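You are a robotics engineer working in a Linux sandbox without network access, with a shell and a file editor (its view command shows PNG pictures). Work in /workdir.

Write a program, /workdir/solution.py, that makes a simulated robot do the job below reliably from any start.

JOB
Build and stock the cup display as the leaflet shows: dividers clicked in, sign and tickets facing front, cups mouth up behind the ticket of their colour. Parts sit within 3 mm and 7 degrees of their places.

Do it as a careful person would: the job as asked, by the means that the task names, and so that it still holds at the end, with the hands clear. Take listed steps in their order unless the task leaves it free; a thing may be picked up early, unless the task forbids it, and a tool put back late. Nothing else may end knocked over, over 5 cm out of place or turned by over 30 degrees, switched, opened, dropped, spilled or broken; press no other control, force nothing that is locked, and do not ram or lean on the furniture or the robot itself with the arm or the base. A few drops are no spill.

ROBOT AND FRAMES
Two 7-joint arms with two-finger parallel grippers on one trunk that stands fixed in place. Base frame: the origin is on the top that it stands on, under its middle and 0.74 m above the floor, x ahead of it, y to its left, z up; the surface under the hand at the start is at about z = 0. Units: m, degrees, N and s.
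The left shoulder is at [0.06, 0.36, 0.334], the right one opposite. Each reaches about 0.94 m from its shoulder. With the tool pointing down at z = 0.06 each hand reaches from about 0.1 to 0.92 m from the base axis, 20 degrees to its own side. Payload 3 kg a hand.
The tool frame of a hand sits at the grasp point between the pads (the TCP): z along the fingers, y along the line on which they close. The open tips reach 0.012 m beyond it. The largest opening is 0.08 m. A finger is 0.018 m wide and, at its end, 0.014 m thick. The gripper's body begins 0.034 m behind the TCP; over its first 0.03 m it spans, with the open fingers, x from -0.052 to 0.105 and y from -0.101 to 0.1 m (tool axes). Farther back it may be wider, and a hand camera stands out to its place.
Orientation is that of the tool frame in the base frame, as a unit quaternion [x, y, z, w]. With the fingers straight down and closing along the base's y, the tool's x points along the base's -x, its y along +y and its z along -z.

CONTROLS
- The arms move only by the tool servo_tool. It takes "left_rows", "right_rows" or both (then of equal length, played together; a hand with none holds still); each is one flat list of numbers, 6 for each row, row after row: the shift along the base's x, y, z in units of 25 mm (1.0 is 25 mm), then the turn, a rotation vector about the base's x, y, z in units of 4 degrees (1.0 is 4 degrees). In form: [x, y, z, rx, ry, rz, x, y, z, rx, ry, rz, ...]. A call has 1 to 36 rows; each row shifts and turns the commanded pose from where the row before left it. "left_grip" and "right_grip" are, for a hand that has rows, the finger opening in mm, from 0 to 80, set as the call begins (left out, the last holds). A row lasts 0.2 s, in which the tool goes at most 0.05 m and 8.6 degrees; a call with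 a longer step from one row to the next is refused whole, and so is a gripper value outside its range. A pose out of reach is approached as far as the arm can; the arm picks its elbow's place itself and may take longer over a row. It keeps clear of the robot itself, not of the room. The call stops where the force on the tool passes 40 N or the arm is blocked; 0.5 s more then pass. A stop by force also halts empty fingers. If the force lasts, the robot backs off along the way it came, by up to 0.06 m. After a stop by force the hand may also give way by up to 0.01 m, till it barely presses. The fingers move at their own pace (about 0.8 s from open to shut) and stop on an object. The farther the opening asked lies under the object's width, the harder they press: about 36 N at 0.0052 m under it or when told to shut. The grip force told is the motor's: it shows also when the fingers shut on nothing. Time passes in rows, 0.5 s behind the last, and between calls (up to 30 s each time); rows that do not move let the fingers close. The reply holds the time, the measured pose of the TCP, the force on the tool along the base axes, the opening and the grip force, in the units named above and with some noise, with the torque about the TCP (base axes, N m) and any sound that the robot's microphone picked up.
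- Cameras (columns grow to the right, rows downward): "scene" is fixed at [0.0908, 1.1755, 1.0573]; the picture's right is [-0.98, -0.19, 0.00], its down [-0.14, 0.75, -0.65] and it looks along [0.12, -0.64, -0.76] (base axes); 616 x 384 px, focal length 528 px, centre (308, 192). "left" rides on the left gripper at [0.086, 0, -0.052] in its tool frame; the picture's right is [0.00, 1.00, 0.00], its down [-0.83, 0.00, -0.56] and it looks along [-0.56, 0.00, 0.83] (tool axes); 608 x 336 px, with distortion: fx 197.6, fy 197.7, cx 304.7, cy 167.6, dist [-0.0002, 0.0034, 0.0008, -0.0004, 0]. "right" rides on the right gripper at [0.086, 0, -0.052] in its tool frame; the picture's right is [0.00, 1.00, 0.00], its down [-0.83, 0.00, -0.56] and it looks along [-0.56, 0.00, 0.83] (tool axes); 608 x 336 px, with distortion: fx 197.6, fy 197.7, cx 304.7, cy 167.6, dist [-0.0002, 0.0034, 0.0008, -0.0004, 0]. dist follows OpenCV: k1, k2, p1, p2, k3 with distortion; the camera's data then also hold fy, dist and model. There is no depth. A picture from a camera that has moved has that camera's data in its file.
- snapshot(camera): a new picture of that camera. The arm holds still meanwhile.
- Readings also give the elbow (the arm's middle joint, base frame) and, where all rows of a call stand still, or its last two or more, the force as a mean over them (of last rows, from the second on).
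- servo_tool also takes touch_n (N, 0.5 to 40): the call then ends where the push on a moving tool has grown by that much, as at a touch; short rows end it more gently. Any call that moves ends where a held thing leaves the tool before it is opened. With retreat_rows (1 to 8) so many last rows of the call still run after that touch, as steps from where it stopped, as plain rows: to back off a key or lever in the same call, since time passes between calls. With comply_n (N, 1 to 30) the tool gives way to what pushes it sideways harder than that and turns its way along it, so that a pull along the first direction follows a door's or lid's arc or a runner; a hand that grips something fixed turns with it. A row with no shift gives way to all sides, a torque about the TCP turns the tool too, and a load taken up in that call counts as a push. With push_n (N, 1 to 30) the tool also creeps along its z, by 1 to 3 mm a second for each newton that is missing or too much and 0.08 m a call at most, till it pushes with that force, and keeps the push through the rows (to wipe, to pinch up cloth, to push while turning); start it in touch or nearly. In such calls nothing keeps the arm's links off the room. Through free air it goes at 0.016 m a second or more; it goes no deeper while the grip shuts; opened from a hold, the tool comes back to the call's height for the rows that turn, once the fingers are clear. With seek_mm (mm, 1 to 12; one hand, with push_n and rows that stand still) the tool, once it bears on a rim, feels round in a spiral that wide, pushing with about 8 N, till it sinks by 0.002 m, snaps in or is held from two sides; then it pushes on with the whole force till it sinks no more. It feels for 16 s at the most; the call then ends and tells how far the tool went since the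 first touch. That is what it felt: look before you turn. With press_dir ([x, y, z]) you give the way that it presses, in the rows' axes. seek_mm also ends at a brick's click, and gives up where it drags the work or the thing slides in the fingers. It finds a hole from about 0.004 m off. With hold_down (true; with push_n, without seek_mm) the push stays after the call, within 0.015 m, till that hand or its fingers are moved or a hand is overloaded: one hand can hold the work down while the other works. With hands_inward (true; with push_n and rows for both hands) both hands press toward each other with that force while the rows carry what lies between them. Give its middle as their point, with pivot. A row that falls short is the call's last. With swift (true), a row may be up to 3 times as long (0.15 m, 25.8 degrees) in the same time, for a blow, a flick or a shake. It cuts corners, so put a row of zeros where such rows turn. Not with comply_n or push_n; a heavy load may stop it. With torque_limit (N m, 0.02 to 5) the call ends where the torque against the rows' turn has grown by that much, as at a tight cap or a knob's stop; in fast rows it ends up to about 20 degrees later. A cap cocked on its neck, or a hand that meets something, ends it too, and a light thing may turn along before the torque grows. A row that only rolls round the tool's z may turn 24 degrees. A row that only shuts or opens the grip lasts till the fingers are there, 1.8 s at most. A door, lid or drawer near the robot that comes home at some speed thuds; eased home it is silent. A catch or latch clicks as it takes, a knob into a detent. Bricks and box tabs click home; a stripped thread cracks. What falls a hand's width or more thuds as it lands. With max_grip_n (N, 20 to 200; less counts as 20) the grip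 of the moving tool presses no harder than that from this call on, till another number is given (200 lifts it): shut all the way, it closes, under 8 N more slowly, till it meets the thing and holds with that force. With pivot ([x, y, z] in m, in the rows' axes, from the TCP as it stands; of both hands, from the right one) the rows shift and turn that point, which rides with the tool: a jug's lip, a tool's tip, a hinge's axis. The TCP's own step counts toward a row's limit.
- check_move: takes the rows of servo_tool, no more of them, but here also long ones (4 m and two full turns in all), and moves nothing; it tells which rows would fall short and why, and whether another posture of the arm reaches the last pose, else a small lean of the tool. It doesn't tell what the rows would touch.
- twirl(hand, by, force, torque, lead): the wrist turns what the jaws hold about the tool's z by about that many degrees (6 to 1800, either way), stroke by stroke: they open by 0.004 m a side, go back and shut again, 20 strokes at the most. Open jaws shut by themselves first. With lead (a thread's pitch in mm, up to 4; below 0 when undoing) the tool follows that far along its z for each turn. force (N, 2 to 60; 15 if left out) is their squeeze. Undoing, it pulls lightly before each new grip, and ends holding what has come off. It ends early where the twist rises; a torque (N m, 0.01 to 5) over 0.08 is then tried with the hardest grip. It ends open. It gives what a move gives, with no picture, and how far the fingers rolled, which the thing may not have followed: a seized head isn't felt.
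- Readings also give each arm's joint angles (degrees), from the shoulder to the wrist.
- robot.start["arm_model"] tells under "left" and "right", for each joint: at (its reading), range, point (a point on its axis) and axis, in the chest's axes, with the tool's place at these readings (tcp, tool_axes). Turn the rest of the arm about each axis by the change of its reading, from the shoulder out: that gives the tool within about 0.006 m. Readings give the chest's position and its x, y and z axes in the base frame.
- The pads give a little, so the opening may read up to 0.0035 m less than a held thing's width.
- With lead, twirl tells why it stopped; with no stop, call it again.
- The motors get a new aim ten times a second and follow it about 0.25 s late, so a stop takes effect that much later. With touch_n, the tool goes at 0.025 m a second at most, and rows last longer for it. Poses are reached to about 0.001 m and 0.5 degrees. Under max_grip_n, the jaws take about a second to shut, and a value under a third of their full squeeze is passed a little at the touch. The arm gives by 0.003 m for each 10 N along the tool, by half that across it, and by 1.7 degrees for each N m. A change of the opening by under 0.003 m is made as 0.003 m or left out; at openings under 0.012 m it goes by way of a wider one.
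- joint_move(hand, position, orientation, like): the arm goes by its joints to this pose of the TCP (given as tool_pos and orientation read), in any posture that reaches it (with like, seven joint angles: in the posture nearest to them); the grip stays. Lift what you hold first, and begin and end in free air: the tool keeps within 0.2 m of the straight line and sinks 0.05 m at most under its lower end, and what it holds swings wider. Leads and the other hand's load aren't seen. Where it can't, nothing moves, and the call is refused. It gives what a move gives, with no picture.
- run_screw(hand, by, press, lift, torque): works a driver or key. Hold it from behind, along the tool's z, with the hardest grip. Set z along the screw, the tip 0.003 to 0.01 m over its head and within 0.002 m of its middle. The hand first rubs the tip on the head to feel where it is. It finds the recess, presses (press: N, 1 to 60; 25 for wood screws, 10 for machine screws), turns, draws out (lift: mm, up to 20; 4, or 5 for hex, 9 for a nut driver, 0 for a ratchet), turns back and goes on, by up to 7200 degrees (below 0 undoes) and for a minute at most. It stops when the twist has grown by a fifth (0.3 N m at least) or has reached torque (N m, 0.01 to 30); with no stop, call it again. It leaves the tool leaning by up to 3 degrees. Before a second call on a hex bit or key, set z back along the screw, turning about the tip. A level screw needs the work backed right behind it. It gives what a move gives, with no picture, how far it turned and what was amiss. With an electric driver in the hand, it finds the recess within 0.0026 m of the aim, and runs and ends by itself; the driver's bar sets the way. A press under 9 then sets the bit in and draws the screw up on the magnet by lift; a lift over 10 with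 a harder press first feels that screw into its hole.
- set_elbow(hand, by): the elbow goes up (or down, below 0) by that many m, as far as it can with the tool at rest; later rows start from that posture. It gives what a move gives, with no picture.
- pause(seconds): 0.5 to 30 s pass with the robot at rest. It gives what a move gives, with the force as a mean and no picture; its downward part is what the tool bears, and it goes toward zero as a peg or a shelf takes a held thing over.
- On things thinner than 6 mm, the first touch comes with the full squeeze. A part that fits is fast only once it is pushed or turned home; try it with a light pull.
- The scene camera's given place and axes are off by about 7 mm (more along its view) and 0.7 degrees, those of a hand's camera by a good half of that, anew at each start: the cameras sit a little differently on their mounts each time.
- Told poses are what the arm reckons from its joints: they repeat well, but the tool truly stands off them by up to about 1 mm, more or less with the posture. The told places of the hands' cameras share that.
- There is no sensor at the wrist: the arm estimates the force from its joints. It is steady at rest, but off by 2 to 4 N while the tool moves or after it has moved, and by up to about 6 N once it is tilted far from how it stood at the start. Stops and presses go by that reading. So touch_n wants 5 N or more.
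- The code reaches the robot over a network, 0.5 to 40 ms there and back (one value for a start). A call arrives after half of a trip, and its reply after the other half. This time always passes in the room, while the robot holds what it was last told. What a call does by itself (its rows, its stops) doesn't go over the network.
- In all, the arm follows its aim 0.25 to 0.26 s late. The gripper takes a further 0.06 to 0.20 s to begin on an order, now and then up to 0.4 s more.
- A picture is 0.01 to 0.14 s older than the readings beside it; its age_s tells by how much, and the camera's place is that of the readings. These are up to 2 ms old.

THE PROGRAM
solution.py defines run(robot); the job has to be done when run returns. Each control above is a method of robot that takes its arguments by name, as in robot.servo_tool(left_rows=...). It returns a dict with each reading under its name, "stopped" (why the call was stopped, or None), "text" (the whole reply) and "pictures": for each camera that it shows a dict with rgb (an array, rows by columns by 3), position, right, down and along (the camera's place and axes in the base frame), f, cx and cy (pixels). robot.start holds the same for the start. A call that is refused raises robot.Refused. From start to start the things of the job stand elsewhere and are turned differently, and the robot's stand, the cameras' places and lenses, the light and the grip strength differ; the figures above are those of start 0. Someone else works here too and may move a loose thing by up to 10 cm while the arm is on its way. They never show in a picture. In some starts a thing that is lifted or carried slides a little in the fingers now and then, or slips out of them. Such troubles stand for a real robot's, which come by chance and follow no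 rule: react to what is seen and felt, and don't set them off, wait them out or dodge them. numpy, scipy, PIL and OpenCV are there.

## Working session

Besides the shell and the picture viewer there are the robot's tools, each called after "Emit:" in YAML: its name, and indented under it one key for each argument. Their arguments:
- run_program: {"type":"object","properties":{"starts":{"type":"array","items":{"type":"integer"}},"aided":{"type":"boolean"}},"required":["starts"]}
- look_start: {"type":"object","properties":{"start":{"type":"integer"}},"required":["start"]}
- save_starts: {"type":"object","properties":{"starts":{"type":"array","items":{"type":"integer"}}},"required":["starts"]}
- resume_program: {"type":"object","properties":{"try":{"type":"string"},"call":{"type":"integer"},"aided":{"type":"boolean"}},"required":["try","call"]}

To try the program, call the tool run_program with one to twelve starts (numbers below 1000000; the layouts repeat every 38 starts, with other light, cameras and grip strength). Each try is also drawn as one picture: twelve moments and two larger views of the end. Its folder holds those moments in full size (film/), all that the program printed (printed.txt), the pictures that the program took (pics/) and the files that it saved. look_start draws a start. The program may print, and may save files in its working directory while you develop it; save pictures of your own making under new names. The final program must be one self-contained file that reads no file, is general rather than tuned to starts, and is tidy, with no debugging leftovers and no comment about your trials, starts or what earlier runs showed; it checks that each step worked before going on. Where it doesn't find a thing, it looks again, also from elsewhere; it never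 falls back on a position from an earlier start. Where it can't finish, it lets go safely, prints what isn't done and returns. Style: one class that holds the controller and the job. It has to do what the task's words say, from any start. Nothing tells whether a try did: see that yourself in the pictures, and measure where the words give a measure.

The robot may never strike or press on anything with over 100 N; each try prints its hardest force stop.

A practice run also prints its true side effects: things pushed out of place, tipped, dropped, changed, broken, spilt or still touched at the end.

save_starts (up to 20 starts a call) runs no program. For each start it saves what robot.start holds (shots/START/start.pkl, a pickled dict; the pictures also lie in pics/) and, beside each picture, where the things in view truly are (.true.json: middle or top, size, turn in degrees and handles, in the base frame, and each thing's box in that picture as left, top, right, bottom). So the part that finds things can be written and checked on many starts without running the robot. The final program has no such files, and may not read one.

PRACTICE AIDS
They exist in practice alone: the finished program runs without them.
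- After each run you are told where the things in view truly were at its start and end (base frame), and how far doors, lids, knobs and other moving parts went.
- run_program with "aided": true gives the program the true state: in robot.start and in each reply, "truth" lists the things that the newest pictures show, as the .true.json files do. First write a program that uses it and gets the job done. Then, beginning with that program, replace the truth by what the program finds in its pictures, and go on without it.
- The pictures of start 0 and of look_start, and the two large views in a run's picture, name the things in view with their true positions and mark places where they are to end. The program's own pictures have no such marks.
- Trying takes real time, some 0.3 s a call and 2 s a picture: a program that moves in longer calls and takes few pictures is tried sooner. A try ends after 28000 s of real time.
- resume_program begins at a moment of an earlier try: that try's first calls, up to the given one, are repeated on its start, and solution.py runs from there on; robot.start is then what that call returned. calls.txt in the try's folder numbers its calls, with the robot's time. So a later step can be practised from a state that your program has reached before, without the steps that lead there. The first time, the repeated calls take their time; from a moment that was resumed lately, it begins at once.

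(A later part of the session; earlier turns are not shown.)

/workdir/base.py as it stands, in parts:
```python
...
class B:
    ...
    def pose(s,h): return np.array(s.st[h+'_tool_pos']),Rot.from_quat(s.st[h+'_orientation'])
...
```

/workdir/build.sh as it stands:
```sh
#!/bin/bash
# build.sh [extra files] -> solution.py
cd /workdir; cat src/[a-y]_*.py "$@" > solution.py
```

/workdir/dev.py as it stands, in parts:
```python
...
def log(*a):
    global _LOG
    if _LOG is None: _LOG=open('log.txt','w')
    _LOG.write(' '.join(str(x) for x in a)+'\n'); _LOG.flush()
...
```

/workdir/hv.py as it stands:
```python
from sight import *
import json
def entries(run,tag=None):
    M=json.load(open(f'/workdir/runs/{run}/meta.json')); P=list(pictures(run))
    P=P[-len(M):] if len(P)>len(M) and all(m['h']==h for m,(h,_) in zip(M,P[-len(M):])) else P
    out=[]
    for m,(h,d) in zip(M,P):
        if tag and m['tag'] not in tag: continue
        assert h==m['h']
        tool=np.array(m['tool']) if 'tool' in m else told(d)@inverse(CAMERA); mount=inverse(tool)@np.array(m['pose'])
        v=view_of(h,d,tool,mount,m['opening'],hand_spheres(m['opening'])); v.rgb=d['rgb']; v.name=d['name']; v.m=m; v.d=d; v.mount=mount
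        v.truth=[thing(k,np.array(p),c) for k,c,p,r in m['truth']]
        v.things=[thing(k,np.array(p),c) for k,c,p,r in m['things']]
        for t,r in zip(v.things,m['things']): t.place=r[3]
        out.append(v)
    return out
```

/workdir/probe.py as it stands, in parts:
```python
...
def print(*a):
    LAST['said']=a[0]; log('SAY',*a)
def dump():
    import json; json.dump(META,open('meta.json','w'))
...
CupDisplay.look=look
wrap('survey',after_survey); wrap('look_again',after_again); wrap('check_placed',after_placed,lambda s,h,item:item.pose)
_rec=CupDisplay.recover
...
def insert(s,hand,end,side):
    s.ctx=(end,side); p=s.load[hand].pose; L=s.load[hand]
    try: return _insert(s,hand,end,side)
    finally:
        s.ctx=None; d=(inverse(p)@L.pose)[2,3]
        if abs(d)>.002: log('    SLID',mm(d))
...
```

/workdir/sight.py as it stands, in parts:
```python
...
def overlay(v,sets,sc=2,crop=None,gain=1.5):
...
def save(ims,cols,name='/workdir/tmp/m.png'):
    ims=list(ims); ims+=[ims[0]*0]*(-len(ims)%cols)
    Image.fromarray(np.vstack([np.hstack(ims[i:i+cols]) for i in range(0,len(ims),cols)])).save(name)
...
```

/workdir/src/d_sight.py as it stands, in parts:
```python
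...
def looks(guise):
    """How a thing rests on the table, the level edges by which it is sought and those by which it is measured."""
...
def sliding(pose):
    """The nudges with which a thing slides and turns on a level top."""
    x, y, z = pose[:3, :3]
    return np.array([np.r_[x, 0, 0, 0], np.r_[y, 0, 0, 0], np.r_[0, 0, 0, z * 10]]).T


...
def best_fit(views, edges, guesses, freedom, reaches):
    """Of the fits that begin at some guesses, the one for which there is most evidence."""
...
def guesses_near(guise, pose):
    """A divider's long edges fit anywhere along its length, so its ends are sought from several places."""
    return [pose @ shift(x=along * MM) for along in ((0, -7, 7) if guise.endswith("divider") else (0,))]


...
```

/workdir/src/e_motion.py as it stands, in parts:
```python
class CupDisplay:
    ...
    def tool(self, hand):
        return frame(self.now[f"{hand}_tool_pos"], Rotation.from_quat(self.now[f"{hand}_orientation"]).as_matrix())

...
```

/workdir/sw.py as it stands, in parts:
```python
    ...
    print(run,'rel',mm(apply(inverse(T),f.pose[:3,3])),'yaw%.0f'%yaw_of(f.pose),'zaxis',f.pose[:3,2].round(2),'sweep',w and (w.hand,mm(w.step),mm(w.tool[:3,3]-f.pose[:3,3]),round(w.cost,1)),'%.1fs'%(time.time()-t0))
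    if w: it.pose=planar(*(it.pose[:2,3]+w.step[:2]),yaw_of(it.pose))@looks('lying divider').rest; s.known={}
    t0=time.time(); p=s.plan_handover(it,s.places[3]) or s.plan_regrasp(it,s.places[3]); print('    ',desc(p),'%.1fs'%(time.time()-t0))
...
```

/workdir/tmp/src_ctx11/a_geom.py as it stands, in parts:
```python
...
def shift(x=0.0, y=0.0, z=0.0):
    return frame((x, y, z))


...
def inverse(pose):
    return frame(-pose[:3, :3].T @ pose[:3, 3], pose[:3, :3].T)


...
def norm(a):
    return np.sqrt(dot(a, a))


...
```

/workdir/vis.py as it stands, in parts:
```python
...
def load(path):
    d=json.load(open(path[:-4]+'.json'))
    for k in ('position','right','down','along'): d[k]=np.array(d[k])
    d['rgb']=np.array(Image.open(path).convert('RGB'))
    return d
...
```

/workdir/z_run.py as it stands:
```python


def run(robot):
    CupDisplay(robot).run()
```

Emit:
run_program:
  starts: [1,3,7,12,20,32]
  aided: true

```text
start 1: the program ran to its end; ended at 994 s after 645 calls; force stops 0; side effects: none; picture: runs/053_start1/film.png
truly, at the start (base frame, m): front stop middle [0.159, 0.107, 0.03], turned -58.0 degrees; red price ticket middle [0.155, 0.024, 0.023], turned -58.0 degrees; small red cup middle [0.35, 0.06, 0.03], turned -90.0 degrees; small red cup middle [0.554, 0.011, 0.03], turned -121.0 degrees; front stop middle [0.196, 0.05, 0.03], turned -58.0 degrees; yellow price ticket middle [0.191, -0.034, 0.023], turned -58.0 degrees; small yellow cup middle [0.317, -0.059, 0.03], turned -81.0 degrees; small yellow cup middle [0.448, 0.215, 0.03], turned -93.0 degrees; front stop middle [0.232, -0.008, 0.03], turned -58.0 degrees; green price ticket middle [0.119, 0.081, 0.023], turned -58.0 degrees; small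 green cup middle [0.35, 0.148, 0.03], turned -40.0 degrees; small green cup middle [0.512, 0.117, 0.03], turned -55.0 degrees; header sign middle [0.429, 0.627, 0.08], turned -78.0 degrees; lane divider middle [0.221, 0.487, 0.023], turned -90.0 degrees; lane divider middle [0.288, 0.541, 0.023], turned -89.0 degrees; lane divider middle [0.266, 0.6, 0.004], turned 86.0 degrees
truly, at the end (base frame, m): front stop middle [0.159, 0.107, 0.03], turned -58.0 degrees; red price ticket middle [0.155, 0.024, 0.023], turned -58.0 degrees; small red cup middle [0.348, 0.054, 0.033], turned -90.0 degrees; small red cup middle [0.554, 0.011, 0.03], turned -121.0 degrees; front stop middle [0.196, 0.05, 0.03], turned -58.0 degrees; yellow price ticket middle [0.191, -0.034, 0.023], turned -58.0 degrees; small yellow cup middle [0.317, -0.059, 0.03], turned -81.0 degrees; small yellow cup middle [0.487, 0.192, 0.03], turned -80.0 degrees; front stop middle [0.232, -0.008, 0.03], turned -58.0 degrees; green price ticket middle [0.119, 0.081, 0.023], turned -58.0 degrees; small green cup middle [0.361, 0.104, 0.03], turned -35.0 degrees; small green cup middle [0.512, 0.117, 0.03], turned -55.0 degrees; header sign middle [0.429, 0.627, 0.08], turned -78.0 degrees; lane divider middle [0.361, 0.162, 0.004], turned -77.0 degrees; lane divider middle [0.302, 0.225, 0.029], turned -90.0 degrees; lane divider middle [0.437, 0.245, 0.011], turned 37.0 degrees

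start 3: the program ran to its end; ended at 1054 s after 682 calls; force stops 0; side effects: none; picture: runs/053_start3/film.png
truly, at the start (base frame, m): front stop middle [0.215, -0.101, 0.03], turned -127.0 degrees; red price ticket middle [0.136, -0.127, 0.023], turned -127.0 degrees; small red cup middle [0.35, -0.14, 0.03], turned -90.0 degrees; small red cup middle [0.521, -0.243, 0.03], turned -93.0 degrees; front stop middle [0.174, -0.156, 0.03], turned -127.0 degrees; yellow price ticket middle [0.095, -0.182, 0.023], turned -127.0 degrees; small yellow cup middle [0.302, -0.263, 0.03], turned -83.0 degrees; small yellow cup middle [0.452, -0.024, 0.03], turned -112.0 degrees; front stop middle [0.134, -0.211, 0.03], turned -127.0 degrees; green price ticket middle [0.176, -0.073, 0.023], turned -127.0 degrees; small green cup middle [0.348, -0.052, 0.03], turned -43.0 degrees; small green cup middle [0.446, -0.13, 0.03], turned -92.0 degrees; header sign middle [0.454, 0.43, 0.08], turned -74.0 degrees; lane divider middle [0.262, 0.294, 0.004], turned -88.0 degrees; lane divider middle [0.275, 0.359, 0.023], turned -90.0 degrees; lane divider middle [0.298, 0.389, 0.023], turned -92.0 degrees
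truly, at the end (base frame, m): front stop middle [0.215, -0.101, 0.03], turned -127.0 degrees; red price ticket middle [0.136, -0.127, 0.023], turned -127.0 degrees; small red cup middle [0.35, -0.14, 0.03], turned -90.0 degrees; small red cup middle [0.521, -0.243, 0.03], turned -93.0 degrees; front stop middle [0.174, -0.156, 0.03], turned -127.0 degrees; yellow price ticket middle [0.095, -0.182, 0.023], turned -127.0 degrees; small yellow cup middle [0.302, -0.263, 0.03], turned -83.0 degrees; small yellow cup middle [0.452, -0.024, 0.03], turned -112.0 degrees; front stop middle [0.134, -0.211, 0.03], turned -127.0 degrees; green price ticket middle [0.176, -0.073, 0.023], turned -127.0 degrees; small green cup middle [0.348, -0.052, 0.03], turned -43.0 degrees; small green cup middle [0.446, -0.13, 0.03], turned -92.0 degrees; header sign middle [0.454, 0.43, 0.08], turned -74.0 degrees; lane divider middle [0.321, 0.281, 0.016], turned 128.0 degrees; lane divider middle [0.302, 0.025, 0.029], turned -90.0 degrees; lane divider middle [0.302, 0.095, 0.029], turned -90.0 degrees

start 7: the program ran to its end; ended at 1120 s after 836 calls; force stops 0; side effects: none; picture: runs/053_start7/film.png
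truly, at the start (base frame, m): front stop middle [0.248, -0.174, 0.03], turned -102.0 degrees; red price ticket middle [0.187, -0.23, 0.023], turned -102.0 degrees; small red cup middle [0.325, -0.231, 0.03], turned -77.0 degrees; small red cup middle [0.544, -0.242, 0.03], turned -82.0 degrees; front stop middle [0.234, -0.24, 0.03], turned -102.0 degrees; small yellow cup middle [0.434, -0.336, 0.03], turned -41.0 degrees; small yellow cup middle [0.478, -0.124, 0.03], turned 60.0 degrees; front stop middle [0.219, -0.307, 0.03], turned -102.0 degrees; green price ticket middle [0.201, -0.164, 0.023], turned -102.0 degrees; small green cup middle [0.36, -0.136, 0.03], turned 93.0 degrees; small green cup middle [0.44, -0.242, 0.03], turned -88.0 degrees; header sign middle [0.466, 0.223, 0.08], turned -98.0 degrees; lane divider middle [0.221, 0.195, 0.023], turned -78.0 degrees; lane divider middle [0.306, 0.262, 0.023], turned -95.0 degrees; lane divider middle [0.246, 0.316, 0.023], turned -86.0 degrees; lane divider middle [0.228, 0.375, 0.023], turned -97.0 degrees
truly, at the end (base frame, m): front stop middle [0.248, -0.174, 0.03], turned -102.0 degrees; red price ticket middle [0.187, -0.23, 0.023], turned -102.0 degrees; small red cup middle [0.325, -0.231, 0.03], turned -77.0 degrees; small red cup middle [0.544, -0.242, 0.03], turned -82.0 degrees; front stop middle [0.234, -0.24, 0.03], turned -102.0 degrees; yellow price ticket middle [0.172, -0.297, 0.023], turned -102.0 degrees; small yellow cup middle [0.434, -0.336, 0.03], turned -41.0 degrees; small yellow cup middle [0.478, -0.124, 0.03], turned 60.0 degrees; front stop middle [0.219, -0.307, 0.03], turned -102.0 degrees; green price ticket middle [0.201, -0.165, 0.023], turned -103.0 degrees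; small green cup middle [0.361, -0.136, 0.03], turned 93.0 degrees; small green cup middle [0.44, -0.242, 0.03], turned -88.0 degrees; header sign middle [0.466, 0.223, 0.08], turned -98.0 degrees; lane divider middle [0.196, -0.115, 0.016], turned -98.0 degrees; lane divider middle [0.302, -0.075, 0.029], turned -90.0 degrees; lane divider middle [0.268, -0.125, 0.021], turned -146.0 degrees

start 12: the program ran to its end; ended at 1694 s after 1323 calls; force stops 0; side effects: none; picture: runs/053_start12/film.png
truly, at the start (base frame, m): front stop middle [0.246, -0.172, 0.03], turned -95.0 degrees; red price ticket middle [0.192, -0.235, 0.023], turned -95.0 degrees; small red cup middle [0.314, -0.24, 0.03], turned -93.0 degrees; small red cup middle [0.458, -0.336, 0.03], turned -138.0 degrees; front stop middle [0.239, -0.24, 0.03], turned -95.0 degrees; yellow price ticket middle [0.185, -0.303, 0.023], turned -95.0 degrees; small yellow cup middle [0.36, -0.331, 0.03], turned -72.0 degrees; small yellow cup middle [0.45, -0.099, 0.03], turned -88.0 degrees; front stop middle [0.233, -0.307, 0.03], turned -95.0 degrees; green price ticket middle [0.198, -0.167, 0.023], turned -95.0 degrees; small green cup middle [0.337, -0.15, 0.03], turned -38.0 degrees; small green cup middle [0.436, -0.225, 0.03], turned -86.0 degrees; header sign middle [0.426, 0.32, 0.08], turned -101.0 degrees; lane divider middle [0.258, 0.202, 0.023], turned -65.0 degrees; lane divider middle [0.275, 0.258, 0.023], turned -90.0 degrees; lane divider middle [0.292, 0.297, 0.004], turned -85.0 degrees
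truly, at the end (base frame, m): front stop middle [0.245, -0.172, 0.03], turned -95.0 degrees; red price ticket middle [0.192, -0.235, 0.023], turned -95.0 degrees; small red cup middle [0.314, -0.24, 0.03], turned -93.0 degrees; small red cup middle [0.458, -0.336, 0.03], turned -138.0 degrees; front stop middle [0.239, -0.24, 0.03], turned -95.0 degrees; yellow price ticket middle [0.185, -0.303, 0.023], turned -95.0 degrees; small yellow cup middle [0.36, -0.331, 0.03], turned -72.0 degrees; small yellow cup middle [0.45, -0.099, 0.03], turned -88.0 degrees; front stop middle [0.233, -0.307, 0.03], turned -95.0 degrees; green price ticket middle [0.198, -0.167, 0.023], turned -95.0 degrees; small green cup middle [0.397, -0.173, 0.03], turned -11.0 degrees; small green cup middle [0.436, -0.225, 0.03], turned -86.0 degrees; header sign middle [0.424, 0.321, 0.08], turned -101.0 degrees; lane divider middle [0.298, -0.133, 0.014], turned -119.0 degrees; lane divider middle [0.302, -0.075, 0.029], turned -90.0 degrees; lane divider middle [0.302, -0.005, 0.029], turned -90.0 degrees

start 20: the program ran to its end; ended at 603 s after 425 calls; force stops 0; side effects: none; picture: runs/053_start20/film.png
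truly, at the start (base frame, m): front stop middle [0.249, 0.074, 0.03], turned -125.0 degrees; red price ticket middle [0.171, 0.046, 0.023], turned -125.0 degrees; small red cup middle [0.356, 0.058, 0.03], turned -88.0 degrees; small red cup middle [0.537, 0.019, 0.03], turned -103.0 degrees; front stop middle [0.21, 0.019, 0.03], turned -125.0 degrees; yellow price ticket middle [0.132, -0.009, 0.023], turned -125.0 degrees; small yellow cup middle [0.354, -0.04, 0.03], turned -81.0 degrees; small yellow cup middle [0.449, 0.17, 0.03], turned -85.0 degrees; front stop middle [0.171, -0.037, 0.03], turned -125.0 degrees; green price ticket middle [0.21, 0.102, 0.023], turned -125.0 degrees; small green cup middle [0.35, 0.148, 0.03], turned -40.0 degrees; small green cup middle [0.56, 0.127, 0.03], turned -56.0 degrees; header sign middle [0.448, 0.555, 0.08], turned -93.0 degrees; lane divider middle [0.218, 0.5, 0.023], turned -80.0 degrees; lane divider middle [0.241, 0.555, 0.023], turned -99.0 degrees; lane divider middle [0.259, 0.619, 0.023], turned -90.0 degrees
truly, at the end (base frame, m): front stop middle [0.249, 0.074, 0.03], turned -125.0 degrees; red price ticket middle [0.171, 0.046, 0.023], turned -125.0 degrees; small red cup middle [0.356, 0.058, 0.03], turned -88.0 degrees; small red cup middle [0.537, 0.019, 0.03], turned -103.0 degrees; front stop middle [0.21, 0.019, 0.03], turned -125.0 degrees; yellow price ticket middle [0.132, -0.009, 0.023], turned -125.0 degrees; small yellow cup middle [0.354, -0.04, 0.03], turned -81.0 degrees; small yellow cup middle [0.449, 0.17, 0.03], turned -85.0 degrees; front stop middle [0.171, -0.037, 0.03], turned -125.0 degrees; green price ticket middle [0.21, 0.102, 0.023], turned -125.0 degrees; small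 green cup middle [0.354, 0.128, 0.03], turned -39.0 degrees; small green cup middle [0.56, 0.127, 0.03], turned -56.0 degrees; header sign middle [0.448, 0.555, 0.08], turned -93.0 degrees; lane divider middle [0.302, 0.435, 0.029], turned -90.0 degrees; lane divider middle [0.302, 0.365, 0.029], turned -90.0 degrees; lane divider middle [0.302, 0.295, 0.029], turned -90.0 degrees

start 32: the program ran to its end; ended at 834 s after 616 calls; force stops 0; side effects: none; picture: runs/053_start32/film.png
truly, at the start (base frame, m): front stop middle [0.156, 0.069, 0.03], turned -89.0 degrees; red price ticket middle [0.109, 0.0, 0.023], turned -89.0 degrees; small red cup middle [0.311, -0.041, 0.03], turned -83.0 degrees; small red cup middle [0.455, -0.15, 0.03], turned -146.0 degrees; front stop middle [0.157, 0.001, 0.03], turned -89.0 degrees; yellow price ticket middle [0.111, -0.068, 0.023], turned -89.0 degrees; small yellow cup middle [0.354, -0.169, 0.03], turned -85.0 degrees; small yellow cup middle [0.466, 0.091, 0.03], turned -81.0 degrees; green price ticket middle [0.108, 0.068, 0.023], turned -89.0 degrees; small green cup middle [0.35, 0.048, 0.03], turned -40.0 degrees; small green cup middle [0.444, -0.006, 0.03], turned -69.0 degrees; header sign middle [0.455, 0.491, 0.08], turned -97.0 degrees; lane divider middle [0.251, 0.406, 0.023], turned -84.0 degrees; lane divider middle [0.216, 0.449, 0.023], turned -97.0 degrees; lane divider middle [0.294, 0.516, 0.004], turned 84.0 degrees; lane divider middle [0.24, 0.572, 0.023], turned -91.0 degrees
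truly, at the end (base frame, m): front stop middle [0.155, 0.069, 0.03], turned -89.0 degrees; red price ticket middle [0.109, 0.0, 0.023], turned -89.0 degrees; small red cup middle [0.311, -0.041, 0.03], turned -83.0 degrees; small red cup middle [0.455, -0.15, 0.03], turned -146.0 degrees; front stop middle [0.157, 0.001, 0.03], turned -89.0 degrees; yellow price ticket middle [0.111, -0.068, 0.023], turned -89.0 degrees; small yellow cup middle [0.354, -0.169, 0.03], turned -85.0 degrees; small yellow cup middle [0.466, 0.091, 0.03], turned -81.0 degrees; front stop middle [0.159, -0.067, 0.03], turned -89.0 degrees; green price ticket middle [0.108, 0.068, 0.023], turned -89.0 degrees; small green cup middle [0.35, 0.048, 0.03], turned -40.0 degrees; small green cup middle [0.444, -0.006, 0.03], turned -69.0 degrees; header sign middle [0.452, 0.496, 0.08], turned -97.0 degrees; lane divider middle [0.296, 0.098, 0.01], turned 132.0 degrees; lane divider middle [0.216, 0.449, 0.023], turned -97.0 degrees; lane divider middle [0.294, 0.516, 0.004], turned 84.0 degrees
```

```bash
cd /workdir; cat > lg.sh <<'EOF'
#!/bin/bash
for d in "$@"; do echo "== $d"; grep -E "SLIP|SWEEP|TRAY|CRASH|BAD|truth|^end|^\[|SAY|^  ! .*(push|thud)|missing \[.+\]" runs/$d/log.txt | grep -v "SAY.*slipped\|thud" | sed 's/ None//; s/  */ /g; s/\. / /g; s/\.\]/]/g; s/SAY Setback://' | cut -c1-${W:-110}; done
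EOF
chmod +x lg.sh; ./lg.sh 053_start1 053_start3 053_start7
```

```text
== 053_start1
[92s 165r] divider [213.2 660.1] l w4 lean24 at[25,0,14] op20 to [301.9 225 ] side1 c2.5
 SLIP divider edge [327.4 443 125.4]
[210s 285r] divider [288.9 541 ] l w4 lean24 at[25,0,14] op20 to [301.9 225 ] side1 c2.4
[274s 355r] divider [222.4 486.6] l w4 lean36 at[25,0,21] op20 to [301.9 295 ] side1 c3.1
 SLIP divider edge [356.2 205.9 125.2]
 truth cup red [348 54 33] (-90.0, 11) off 7.2 now 6.3
 truth cup yellow [458 216 30] (-92.0, 0) off 10.2 now 0.2
 truth cup green [361 104 30] (-35.0, 0) off 45.1 now 0.3
 truth divider [361 162 4] (-77.0, 96) off 89.9 now 1.0
[373s 459r] divider [321.7 458.9] l w46 lean94 at[14,-8,0] op60 -> w4 lean36 at[40,0,14] op34 to [301.9 295 ] 
[462s 576r] divider [266.7 600.6] l w46 lean96 at[42,-8,0] op60 -> w4 lean0 at[-25,0,14] op48 to [301.9 365 ] 
 SLIP divider edge [388.2 273.3 125 ]
 truth cup red [348 54 33] (-90.0, 11) off 6.3 now 6.3
 truth cup yellow [487 192 30] (-80.0, 0) off 37.5 now 0.5
 truth divider [437 245 11] (37.0, 97) off 112.3 now 0.7
 no way to bring a divider to its place.
 truth cup red [348 54 33] (-90.0, 11) off 6.3 now 6.3
 no way to bring a divider to its place.
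 truth cup red [348 54 33] (-90.0, 11) off 6.3 now 6.3
 no way to bring a divider to its place.
 truth cup red [348 54 33] (-90.0, 11) off 6.3 now 6.3
 no way to bring a divider to its place.
 truth cup red [348 54 33] (-90.0, 11) off 6.3 now 6.3
 no way to bring a divider to its place.
 truth cup red [348 54 33] (-90.0, 11) off 6.3 now 6.3
 no way to bring a divider to its place.
 truth cup red [348 54 33] (-90.0, 11) off 6.3 now 6.3
 no way to bring a divider to its place.
SAY Not done: divider, divider, stop, stop, stop, red ticket, yellow ticket, green ticket, red cup, yellow cup
end 994.0 1227 placed 2
== 053_start3
[87s 138r] divider [298.3 389.4] r w4 lean0 at[-25,0,14] op20 to [302 25.1] side-1 c1.9
 SLIP divider edge [412.5 110.6 125.2]
 truth divider [448 80 14] (-179.0, 98) off 283.7 now 1.1
[163s 212r] divider [275.7 358.8] r w4 lean0 at[25,0,14] op20 to [302 25.1] side1 c1.0
[225s 283r] divider [295.4 467 ] l w4 lean24 at[25,0,14] op20 to [301.9 95.1] side1 c2.2
 SLIP divider edge [374.6 257.9 125 ]
[324s 388r] divider [448.6 79.6] r w46 lean100 at[-1,8,-1] op60 -> w4 lean24 at[40,0,14] op48 to [301.9 95.1] 
[414s 495r] divider [262.8 294.2] r w46 lean96 at[0,-8,0] op53 -> w4 lean24 at[-40,0,14] op78 to [301.9 165.1]
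 SLIP divider edge [323.9 267.5 124.6]
 truth divider [326 273 16] (130.0, 99) off 22.0 now 0.6
[521s 619r] divider [325.6 272.8] r w46 lean101 at[-1,-8,-1] op60 -> w4 lean24 at[25,0,21] op48 to [301.9 165.
 the right hand missed a divider.
[630s 747r] divider [324.6 274.4] r w46 lean101 at[-1,-8,-1] op60 -> w4 lean24 at[25,0,14] op48 to [301.9 165.
 the right hand missed a divider.
[745s 882r] divider [323.9 275.5] l w46 lean101 at[-1,-8,-1] op60 -> w4 lean24 at[25,0,21] op48 to [301.9 165.
 the left hand missed a divider.
[845s 977r] divider [323.2 277.3] l w46 lean97 at[-1,-8,-1] op60 -> w4 lean24 at[25,0,14] op48 to [301.9 165.1
 the left hand missed a divider.
[948s 1093r] divider [321.9 278.7] r w46 lean99 at[-1,-8,-1] op60 -> w4 lean24 at[25,0,21] op48 to [301.9 165.
 the right hand missed a divider.
CRASH Traceback (most recent call last):
SystemExit: ['stopped', 'text', 'taken', 'truth', 'pictures']
end 1053.5 1198 placed 2
== 053_start7
[88s 162r] divider [221.7 194.7] r w4 lean0 at[25,0,14] op20 to [302.2 -75.1] side1 c1.2
 the divider did not meet the end of its slot.
 truth divider [220 195 23] (-78.0, 0) off 9.1 now 9.1
[177s 253r] divider [228.9 196.7] r w4 lean0 at[25,0,14] op20 to [302.2 -75.1] side1 c1.0
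 SLIP divider edge [195.1 -93.2 124.6]
 truth divider [ 204 -119 31] (-48.0, 51) off 394.3 now 394.3
 missing ['divider']
[524s 649r] divider [307.5 261.4] r w4 lean0 at[-25,0,14] op20 to [302.2 -75.1] side-1 c1.2
[586s 734r] divider [245.9 315.6] r w4 lean0 at[25,0,14] op20 to [302.2 -5.1] side1 c0.8
 SLIP divider edge [ 282.3 -113.7 124.8]
 truth divider [ 196 -115 16] (-98.0, 69) off 114.2 now 114.2
 truth divider [ 268 -125 21] (-146.0, 79) off 61.0 now 61.0
 missing ['divider']
[846s 1043r] divider [228.3 375.3] r w4 lean0 at[25,0,14] op20 to [302.2 -5.1] side1 c1.5
 truth stop [ 248 -174 30] (-102.0, 0) off 5.5 now 0.6
 truth ticket red [ 187 -230 23] (-102.0, 0) off 5.8 now 0.2
 truth stop [ 234 -240 30] (-102.0, 0) off 6.0 now 0.1
 truth stop [ 219 -307 30] (-102.0, 0) off 5.3 now 0.7
 truth ticket green [ 201 -165 23] (-103.0, 0) off 4.3 now 1.7
 truth divider [ 196 -115 16] (-98.0, 69) off 114.2 now 114.2
 truth divider [ 268 -125 21] (-146.0, 79) off 61.0 now 61.0
 truth divider [236 376 23] (-96.0, 0) off 456.0 now 0.8
 truth ticket yellow [ 172 -297 23] (-102.0, 0) off 5.2 now 0.9
 missing ['divider']
CRASH Traceback (most recent call last):
SystemExit: ['stopped', 'text', 'taken', 'truth', 'pictures']
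end 1120.4 1334 placed 1
```

```bash
cd /workdir && ./lg.sh 053_start12 053_start20 053_start32 | uniq | awk '!s[$0]++'; grep -A12 "^\[521s" runs/053_start3/log.txt | cut -c1-200; grep -A12 "^\[88s" runs/053_start7/log.txt | cut -c1-200
```

```text
== 053_start12
[88s 155r] divider [259 202.2] r w4 lean0 at[25,0,14] op20 to [302 -75.3] side1 c1.2
 SLIP divider edge [246.4 173.3 125.2]
 truth divider [250 181 35] (-21.0, 11) off 81.3 now 1.0
[223s 286r] divider [277 256.7] r w4 lean0 at[25,0,14] op20 to [302 -75.3] side1 c1.2
[290s 362r] divider [249.3 180.3] r w4 lean0 at[25,0,14] op20 to [302.1 -5.3] side1 c0.6
 SLIP divider edge [306.7 -84.4 125.2]
 truth cup green [ 397 -173 30] (-11.0, 0) off 64.5 now 0.9
 truth divider [ 298 -133 14] (-119.0, 75) off 59.7 now 1.1
[367s 448r] divider [292.1 296.4] r w46 lean96 at[0,-8,0] op60 -> w4 lean24 at[40,0,14] op78 to [302.1 -5.3] s
[458s 557r] divider [212.9 375.6] r w46 lean96 at[-30,-8,0] op60 -> w4 lean12 at[40,0,14] op62 to [302.2 64.7]
 SLIP divider edge [411.4 59.4 125.3]
 missing ['divider']
 no way to bring a divider to its place.
 truth divider [ 298 -133 14] (-119.0, 75) off 59.7 now 59.7
SAY Not done: divider, divider, stop, stop, stop, red ticket, yellow ticket, green ticket, red cup, yellow cup
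end 1694.0 1923 placed 2
== 053_start20
[94s 183r] divider [306 700.5] l w4 lean24 at[25,0,14] op20 to [302 225.3] side1 c2.4
 SLIP divider edge [323.5 186.5 125 ]
 truth cup green [354 128 30] (-39.0, 0) off 21.2 now 0.3
[197s 302r] divider [258.6 618.8] l w4 lean24 at[25,0,14] op20 to [301.8 295.3] side1 c2.5
[273s 388r] divider [241.1 555.1] l w4 lean36 at[25,0,14] op20 to [301.6 365.3] side1 c2.2
[337s 468r] divider [218.5 499.8] l w4 lean12 at[25,0,14] op20 to [301.5 435.3] side1 c6.8
 SLIP divider edge [289.9 478.7 124.5]
 truth divider [292 478 32] (-62.0, 8) off 113.1 now 0.6
[393s 536r] divider [291.5 478.3] l w4 lean24 at[-15,0,14] op20 to [301.5 435.3] side-1 c3.9
SAY Not done: divider, stop, stop, stop, red ticket, yellow ticket, green ticket, red cup, yellow cup, green c
end 602.5 824 placed 3
== 053_start32
[88s 177r] divider [240.4 571.9] l w4 lean24 at[25,0,14] op20 to [302.1 125 ] side1 c2.2
 SLIP divider edge [222.5 94 125 ]
 truth divider [229 94 35] (-55.0, 6) off 312.5 now 312.5
[379s 499r] divider [252.2 405.5] l w4 lean36 at[25,0,21] op20 to [302.1 125 ] side1 c3.2
 the divider did not meet the end of its slot.
 truth divider [245 405 23] (-84.0, 0) off 6.4 now 6.4
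[454s 599r] divider [251.4 405.2] r w4 lean12 at[-25,0,14] op20 to [302.1 125 ] side-1 c2.1
 SLIP divider edge [383.4 339.3 125.5]
 truth divider [378 361 39] (-157.0, 15) off 179.8 now 0.6
 truth divider [220 90 35] (-54.0, 6) off 358.9 now 313.2
[527s 703r] divider [377.9 360.4] l w4 lean24 at[25,0,14] op20 to [302.1 125 ] side1 c2.6
 truth divider [374 375 37] (-155.0, 13) off 15.1 now 15.1
[614s 837r] divider [377.7 360.5] r w4 lean24 at[25,0,14] op20 to [302.1 125 ] side1 c2.9
 SLIP divider edge [223.7 95.1 125.1]
 truth sign [452 496 80] (-97.0, 4) off 5.5 now 5.5
 truth divider [296 98 10] (132.0, 97) off 359.8 now 0.7
 truth divider [215 98 33] (-45.0, 38) off 350.8 now 84.5
[679s 908r] divider [296.1 97.7] r w46 lean100 at[15,8,-1] op60 -> w4 lean24 at[-25,0,14] op78 to [302.1 125 ]
 the right hand missed a divider.
 truth divider [220 94 20] (-41.0, 63) off 77.7 now 77.0
[735s 959r] divider [296.2 97.9] l w46 lean99 at[15,8,-1] op60 -> w4 lean24 at[-25,0,14] op78 to [302.1 125 ] 
 the left hand missed a divider.
 truth divider [220 94 20] (-41.0, 63) off 77.0 now 77.1
[784s 1011r] divider [296.2 98 ] r w46 lean100 at[42,8,-1] op60 -> w4 lean12 at[-25,0,14] op78 to [302.1 125 ]
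SAY Not done: divider, divider, divider, divider, stop, stop, stop, red ticket, yellow ticket, green ticket, r
end 833.9 1063 placed 0
[521s 619r] divider  [325.6 272.8] r w46 lean101 at[-1,-8,-1] op60 -> w4 lean24 at[25,0,21] op48 to [301.9 165.1] side1 c0.5
  seen divider [0.3,-0.5,-0.3] y-47 t99 share 0.94
  ! r [326.7 273.2  29.3] e [0. 0. 0.] [0. 0. 0.] F [ 0 -1  2] w 59.8 stopped in row 12 (right hand): the force on the tool changed by as much as was asked; the commanded pose now  
SAY Setback: the right hand missed a divider.
  RECOVER 547s Setback: the right hand missed a divider.  [('r', array([326.4, 272.3, 102.4]), np.float64(59.8))]
      close divider 3 [326. 273.] [([325, 274, 16], 101, 0.84)]
      far divider 3 [326. 273.] [([324, 274, 16], 102, 0.88)]
      close divider 3 [324. 274.] [([324, 274, 16], 98, 0.86)]
    missing []
[630s 747r] divider  [324.6 274.4] r w46 lean101 at[-1,-8,-1] op60 -> w4 lean24 at[25,0,14] op48 to [301.9 165.1] side1 c0.7
  seen divider [0.4,-0.2,-0.8] y-46 t99 share 0.67
SAY Setback: the right hand missed a divider.
  RECOVER 656s Setback: the right hand missed a divider.  [('r', array([323.3, 273.1,  93.7]), np.float64(59.8))]
[88s 162r] divider  [221.7 194.7] r w4 lean0 at[25,0,14] op20 to [302.2 -75.1] side1 c1.2
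  seen divider [-8.1,0.0,0.0] y-0 t0 share 0.53
    feel False [ 8.4 -0.1  3.4] []
    feel False [-3.1 -0.1  4.6] []
    along True [9.2 0.1 5.2]
SAY Setback: the divider did not meet the end of its slot.
  RECOVER 142s Setback: the divider did not meet the end of its slot.  [('r', array([340.4, -75.1,  55.8]), np.float64(3.5))]
    feel True left 3.7 [(0.1, 4)]
    truth divider None [220. 195.  23.] (-78.0, 0) off 9.1 now 9.1
    missing []
[177s 253r] divider  [228.9 196.7] r w4 lean0 at[25,0,14] op20 to [302.2 -75.1] side1 c1.0
  seen divider [-0.8,0.2,0.0] y-0 t0 share 0.48
   SLIP divider edge [195.1 -93.2 124.6]
```

```bash
cd /workdir && sed -n 3,22p runs/053_start32/log.txt | cut -c1-150; cat > tmp/v1.py <<'EOF'
import sys; sys.path.insert(0,'/workdir')
from hv import *
ims=[]
for run,xy in (('053_start3',(.326,.273)),('053_start32',(.296,.098))):
    V=entries(run)
    C=[v for v in V if any(t.kind=='divider' and norm(t.pose[:2,3]-xy)<.006 for t in v.things) and v.m['tag']=='look_again']
    v=C[0]; t=[t for t in v.things if t.kind=='divider' and norm(t.pose[:2,3]-xy)<.006][0]
    i=V.index(v); print(run,i,t.pose.round(2).tolist())
    for w in (v,V[i-1]): ims.append(overlay(w,[(looks('lying divider').edges,t.pose)],2,(250,180)))
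save(ims,2)
EOF
python tmp/v1.py
```

```text
  seen divider ? share 0.56
   SLIP divider edge [222.5  94.  125. ]
SAY Setback: a divider slipped out of the left hand.
  RECOVER 134s Setback: a divider slipped out of the left hand.  [('l', array([242.8, 108.2, 138.6]), np.float64(14.5))]
      far divider 3 [222.  94.] [([111, -25, 23], 0, 0.64)]
      close divider 3 [111. -25.] [([110, -28, 18], 1, 0.47)]
      close divider 3 [230.  93.] [([229, 94, 35], 5, 0.59)]
      far stop 3 [222.  94.] [([158, 1, 31], 0, 0.92)]
      close stop 3 [150.  69.] [([156, 69, 31], 0, 0.76)]
      close divider 3 [294. 516.] [([294, 516, 4], 96, 0.79)]
      close divider 3 [216. 448.] [([217, 449, 23], 0, 0.66)]
      close divider 3 [ 208. -550.] [([210, -557, 42], 0, 0.32)]
    truth divider None [229.  94.  35.] (-55.0, 6) off 312.5 now 312.5
    missing []
[379s 499r] divider  [252.2 405.5] l w4 lean36 at[25,0,21] op20 to [302.1 125. ] side1 c3.2
  seen divider [-0.3,0.9,0.0] y0 t0 share 0.56
    feel True [ 8.8  0.  -4.8] [(0.4, 4)]
    feel True [-3.8 -0.6 -2.9] [(0.4, 4)]
    feel False [-8.4  0.7  2.7] []
    along True [10.4  0.7  1.6]Traceback (most recent call last):
  File "/workdir/tmp/v1.py", line 8, in <module>
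    i=V.index(v); print(run,i,t.pose.round(2).tolist())
ValueError: The truth value of an array with more than one element is ambiguous. Use a.any() or a.all()
```

View /workdir/tmp/m.png

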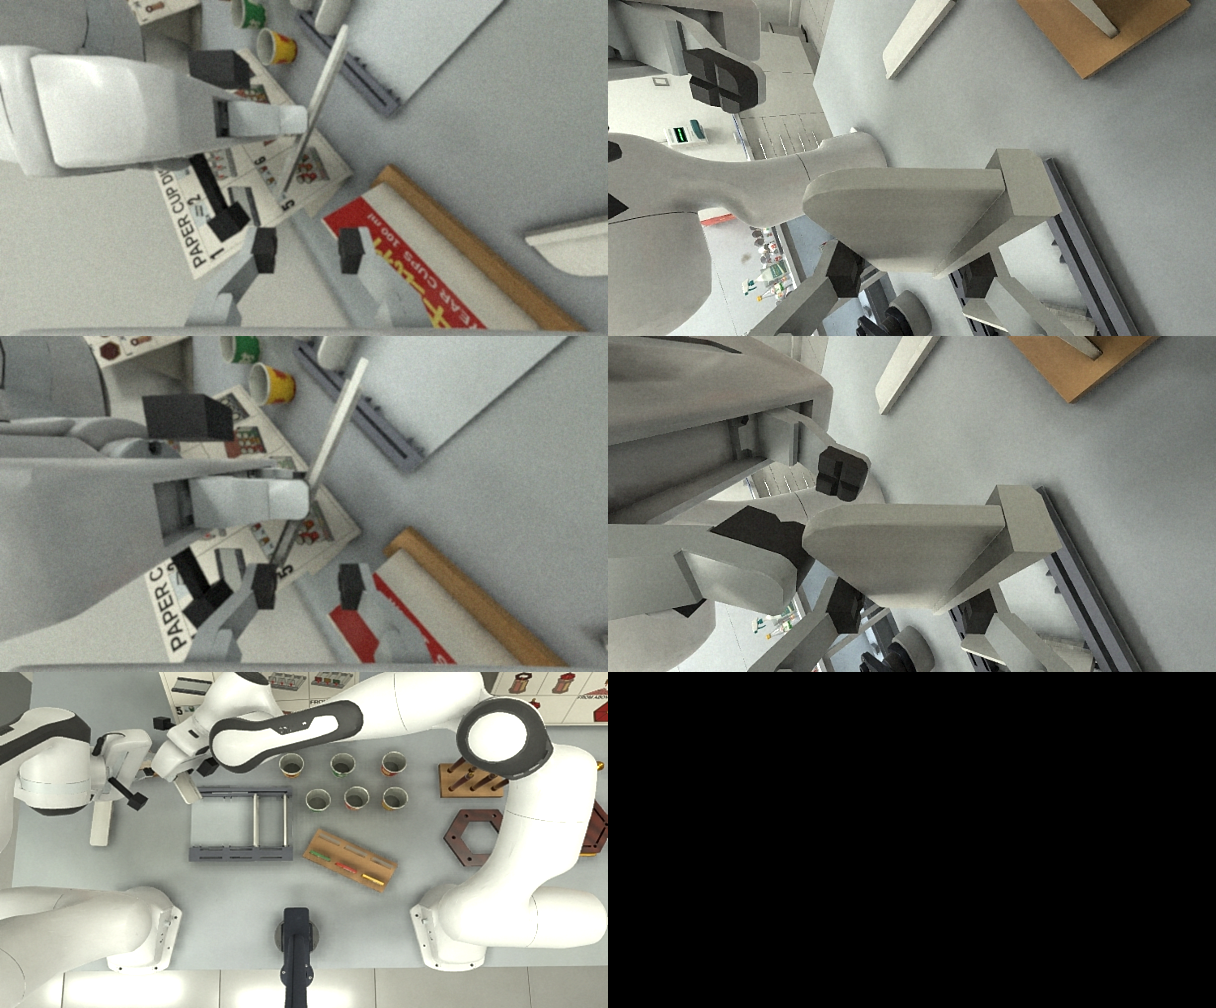

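```bash
cd /workdir && sed -i 's/i=V.index(v)/i=next(k for k,w in enumerate(V) if w is v)/' tmp/v1.py && python tmp/v1.py
```

```text
(no output)
```

View /workdir/tmp/m.png

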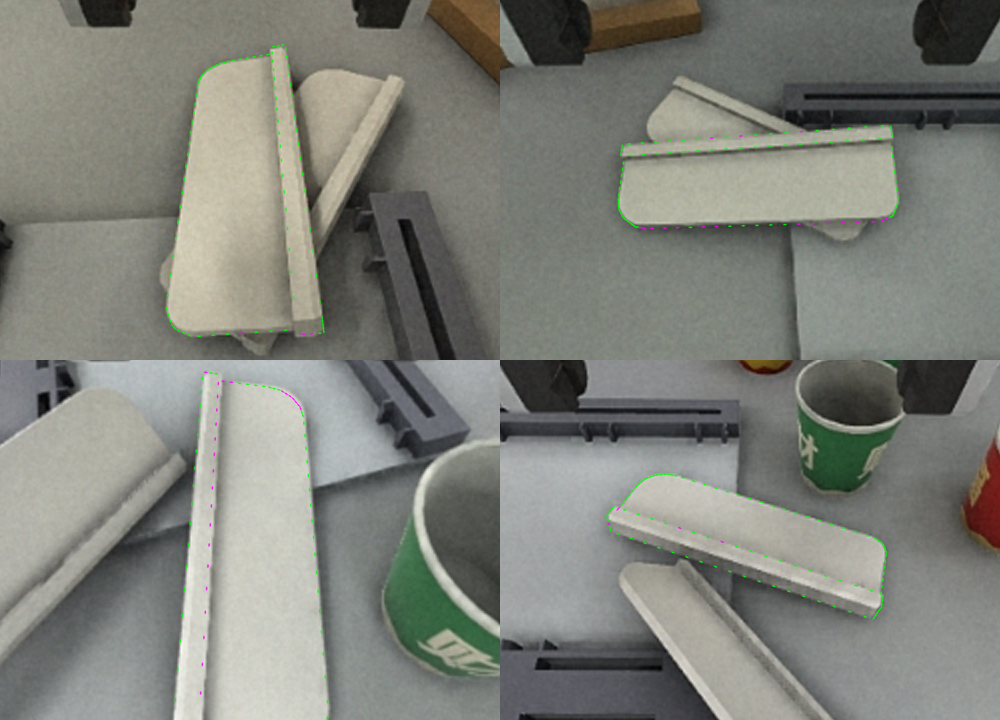

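```bash
cd /workdir && ./build.sh z_run.py && cat > ua.py <<'EOF'
# collects look_again views of upright dividers -> tmp/ua.pkl (cropped data kept small)
from hv import *
import glob,pickle
out=[]
for d in sorted(glob.glob('runs/04[68]_*')+glob.glob('runs/05[013]_*')):
    run=d.split('/')[1]
    try: V=entries(run,['look_again'])
    except Exception as e: print(run,e); continue
    n=0
    for v in V:
        D=[t for t in v.things if t.kind=='divider' and not t.place and t.pose[2,2]>.999]
        if not D: continue
        t=min(D,key=lambda t:norm(t.pose[:2,3]-v.tool[:2,3]))
        T=[u for u in v.truth if u.kind=='divider' and norm(u.pose[:3,3]-t.pose[:3,3])<.012]
        if norm(t.pose[:2,3]-v.tool[:2,3])>.075 or not T or v.opening>.025 or n>=3: continue
        dd=(inverse(t.pose)@T[0].pose)[:3,3]; n+=1
        v.image=v.image.astype(np.float16); v.d=v.m=None; v.things=v.truth=None
        out.append((run,v,t.pose@shift(dd[0],dd[1],0),dd))
pickle.dump(out,open('tmp/ua.pkl','wb')); print(len(out)); print(np.sort(np.abs([o[3][0] for o in out])*1000).round(1))
EOF
python ua.py; cat > tmp/v2.py <<'EOF'
import sys; sys.path.insert(0,'/workdir')
from hv import *
D=pickle.load(open('/workdir/tmp/ua.pkl','rb')); ims=[]; e=looks('divider').edges; bad=0
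for run,v,P,dd in D:
    v.image=v.image.astype(np.float32)
    f=best_fit([v],e,guesses_near('divider',P),sliding(P),(6,4,3,2,1.5)); er=(inverse(P)@f.pose)[0,3]*1000
    g=best_fit([v],e,[P],sliding(P),(6,4,3,2,1.5)); eg=(inverse(P)@g.pose)[0,3]*1000
    if abs(er)>2.5 or abs(eg)>2.5:
        print(run,'multi %.1f single %.1f'%(er,eg),'ev %.0f %.0f share %.2f %.2f'%(f.evidence,g.evidence,f.share,g.share))
        if len(ims)<4: ims.append(overlay(v,[(e,P)],1))
save(ims,2)
EOF
python tmp/v2.py
```

```text
046_start14 [Errno 2] No such file or directory: '/workdir/runs/046_start14/meta.json'
94
[0.  0.  0.  0.  0.  0.  0.1 0.1 0.1 0.1 0.1 0.1 0.1 0.1 0.1 0.2 0.2 0.2
 0.2 0.2 0.2 0.2 0.2 0.3 0.3 0.3 0.3 0.3 0.4 0.4 0.4 0.4 0.4 0.4 0.4 0.4
 0.5 0.5 0.5 0.5 0.5 0.5 0.6 0.6 0.6 0.6 0.6 0.6 0.6 0.7 0.7 0.7 0.7 0.7
 0.7 0.7 0.7 0.7 0.8 0.8 0.8 0.8 0.8 0.8 0.9 0.9 0.9 1.  1.  1.  1.  1.
 1.  1.1 1.2 1.2 1.3 1.4 1.4 1.4 1.5 1.5 1.5 1.6 1.6 1.6 1.7 1.8 1.9 2.
 2.  2.6 6.4 9.1]
048_start100 multi 5.5 single -0.6 ev 99602 99226 share 0.60 0.67
048_start100 multi 6.0 single -0.8 ev 89990 87583 share 0.55 0.61
048_start101 multi -5.9 single 0.2 ev 43123 42369 share 0.51 0.48
048_start103 multi -5.3 single -0.5 ev 75889 73016 share 0.61 0.55
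048_start103 multi -7.1 single 0.5 ev 80811 80297 share 0.63 0.55
048_start105 multi -7.3 single -0.8 ev 62002 60563 share 0.54 0.56
048_start107 multi 8.2 single -1.2 ev 104076 95497 share 0.59 0.65
048_start108 multi 4.0 single -3.3 ev 95522 94234 share 0.54 0.59
048_start109 multi -7.0 single 0.0 ev 71673 67987 share 0.64 0.57
050_start115 multi 7.2 single 2.0 ev 89513 76961 share 0.50 0.53
050_start116 multi 7.8 single 0.8 ev 155257 133251 share 0.65 0.65
050_start116 multi -7.5 single 0.7 ev 40410 36784 share 0.57 0.56
051_start0 multi 3.6 single -1.1 ev 87615 77322 share 0.65 0.66
051_start1 multi -3.0 single -3.0 ev 99701 99701 share 0.60 0.60
051_start26 multi 6.3 single -0.2 ev 68811 60962 share 0.45 0.48
051_start26 multi 6.7 single -0.1 ev 71606 62688 share 0.52 0.55
051_start32 multi 8.7 single 4.2 ev 83358 76188 share 0.47 0.47
051_start32 multi 5.0 single 0.4 ev 52516 52476 share 0.57 0.61
051_start32 multi 7.1 single 2.7 ev 85832 79325 share 0.48 0.49
051_start5 multi -8.0 single 0.1 ev 85079 81516 share 0.63 0.60
053_start32 multi 6.9 single -1.0 ev 98633 93802 share 0.71 0.63
```

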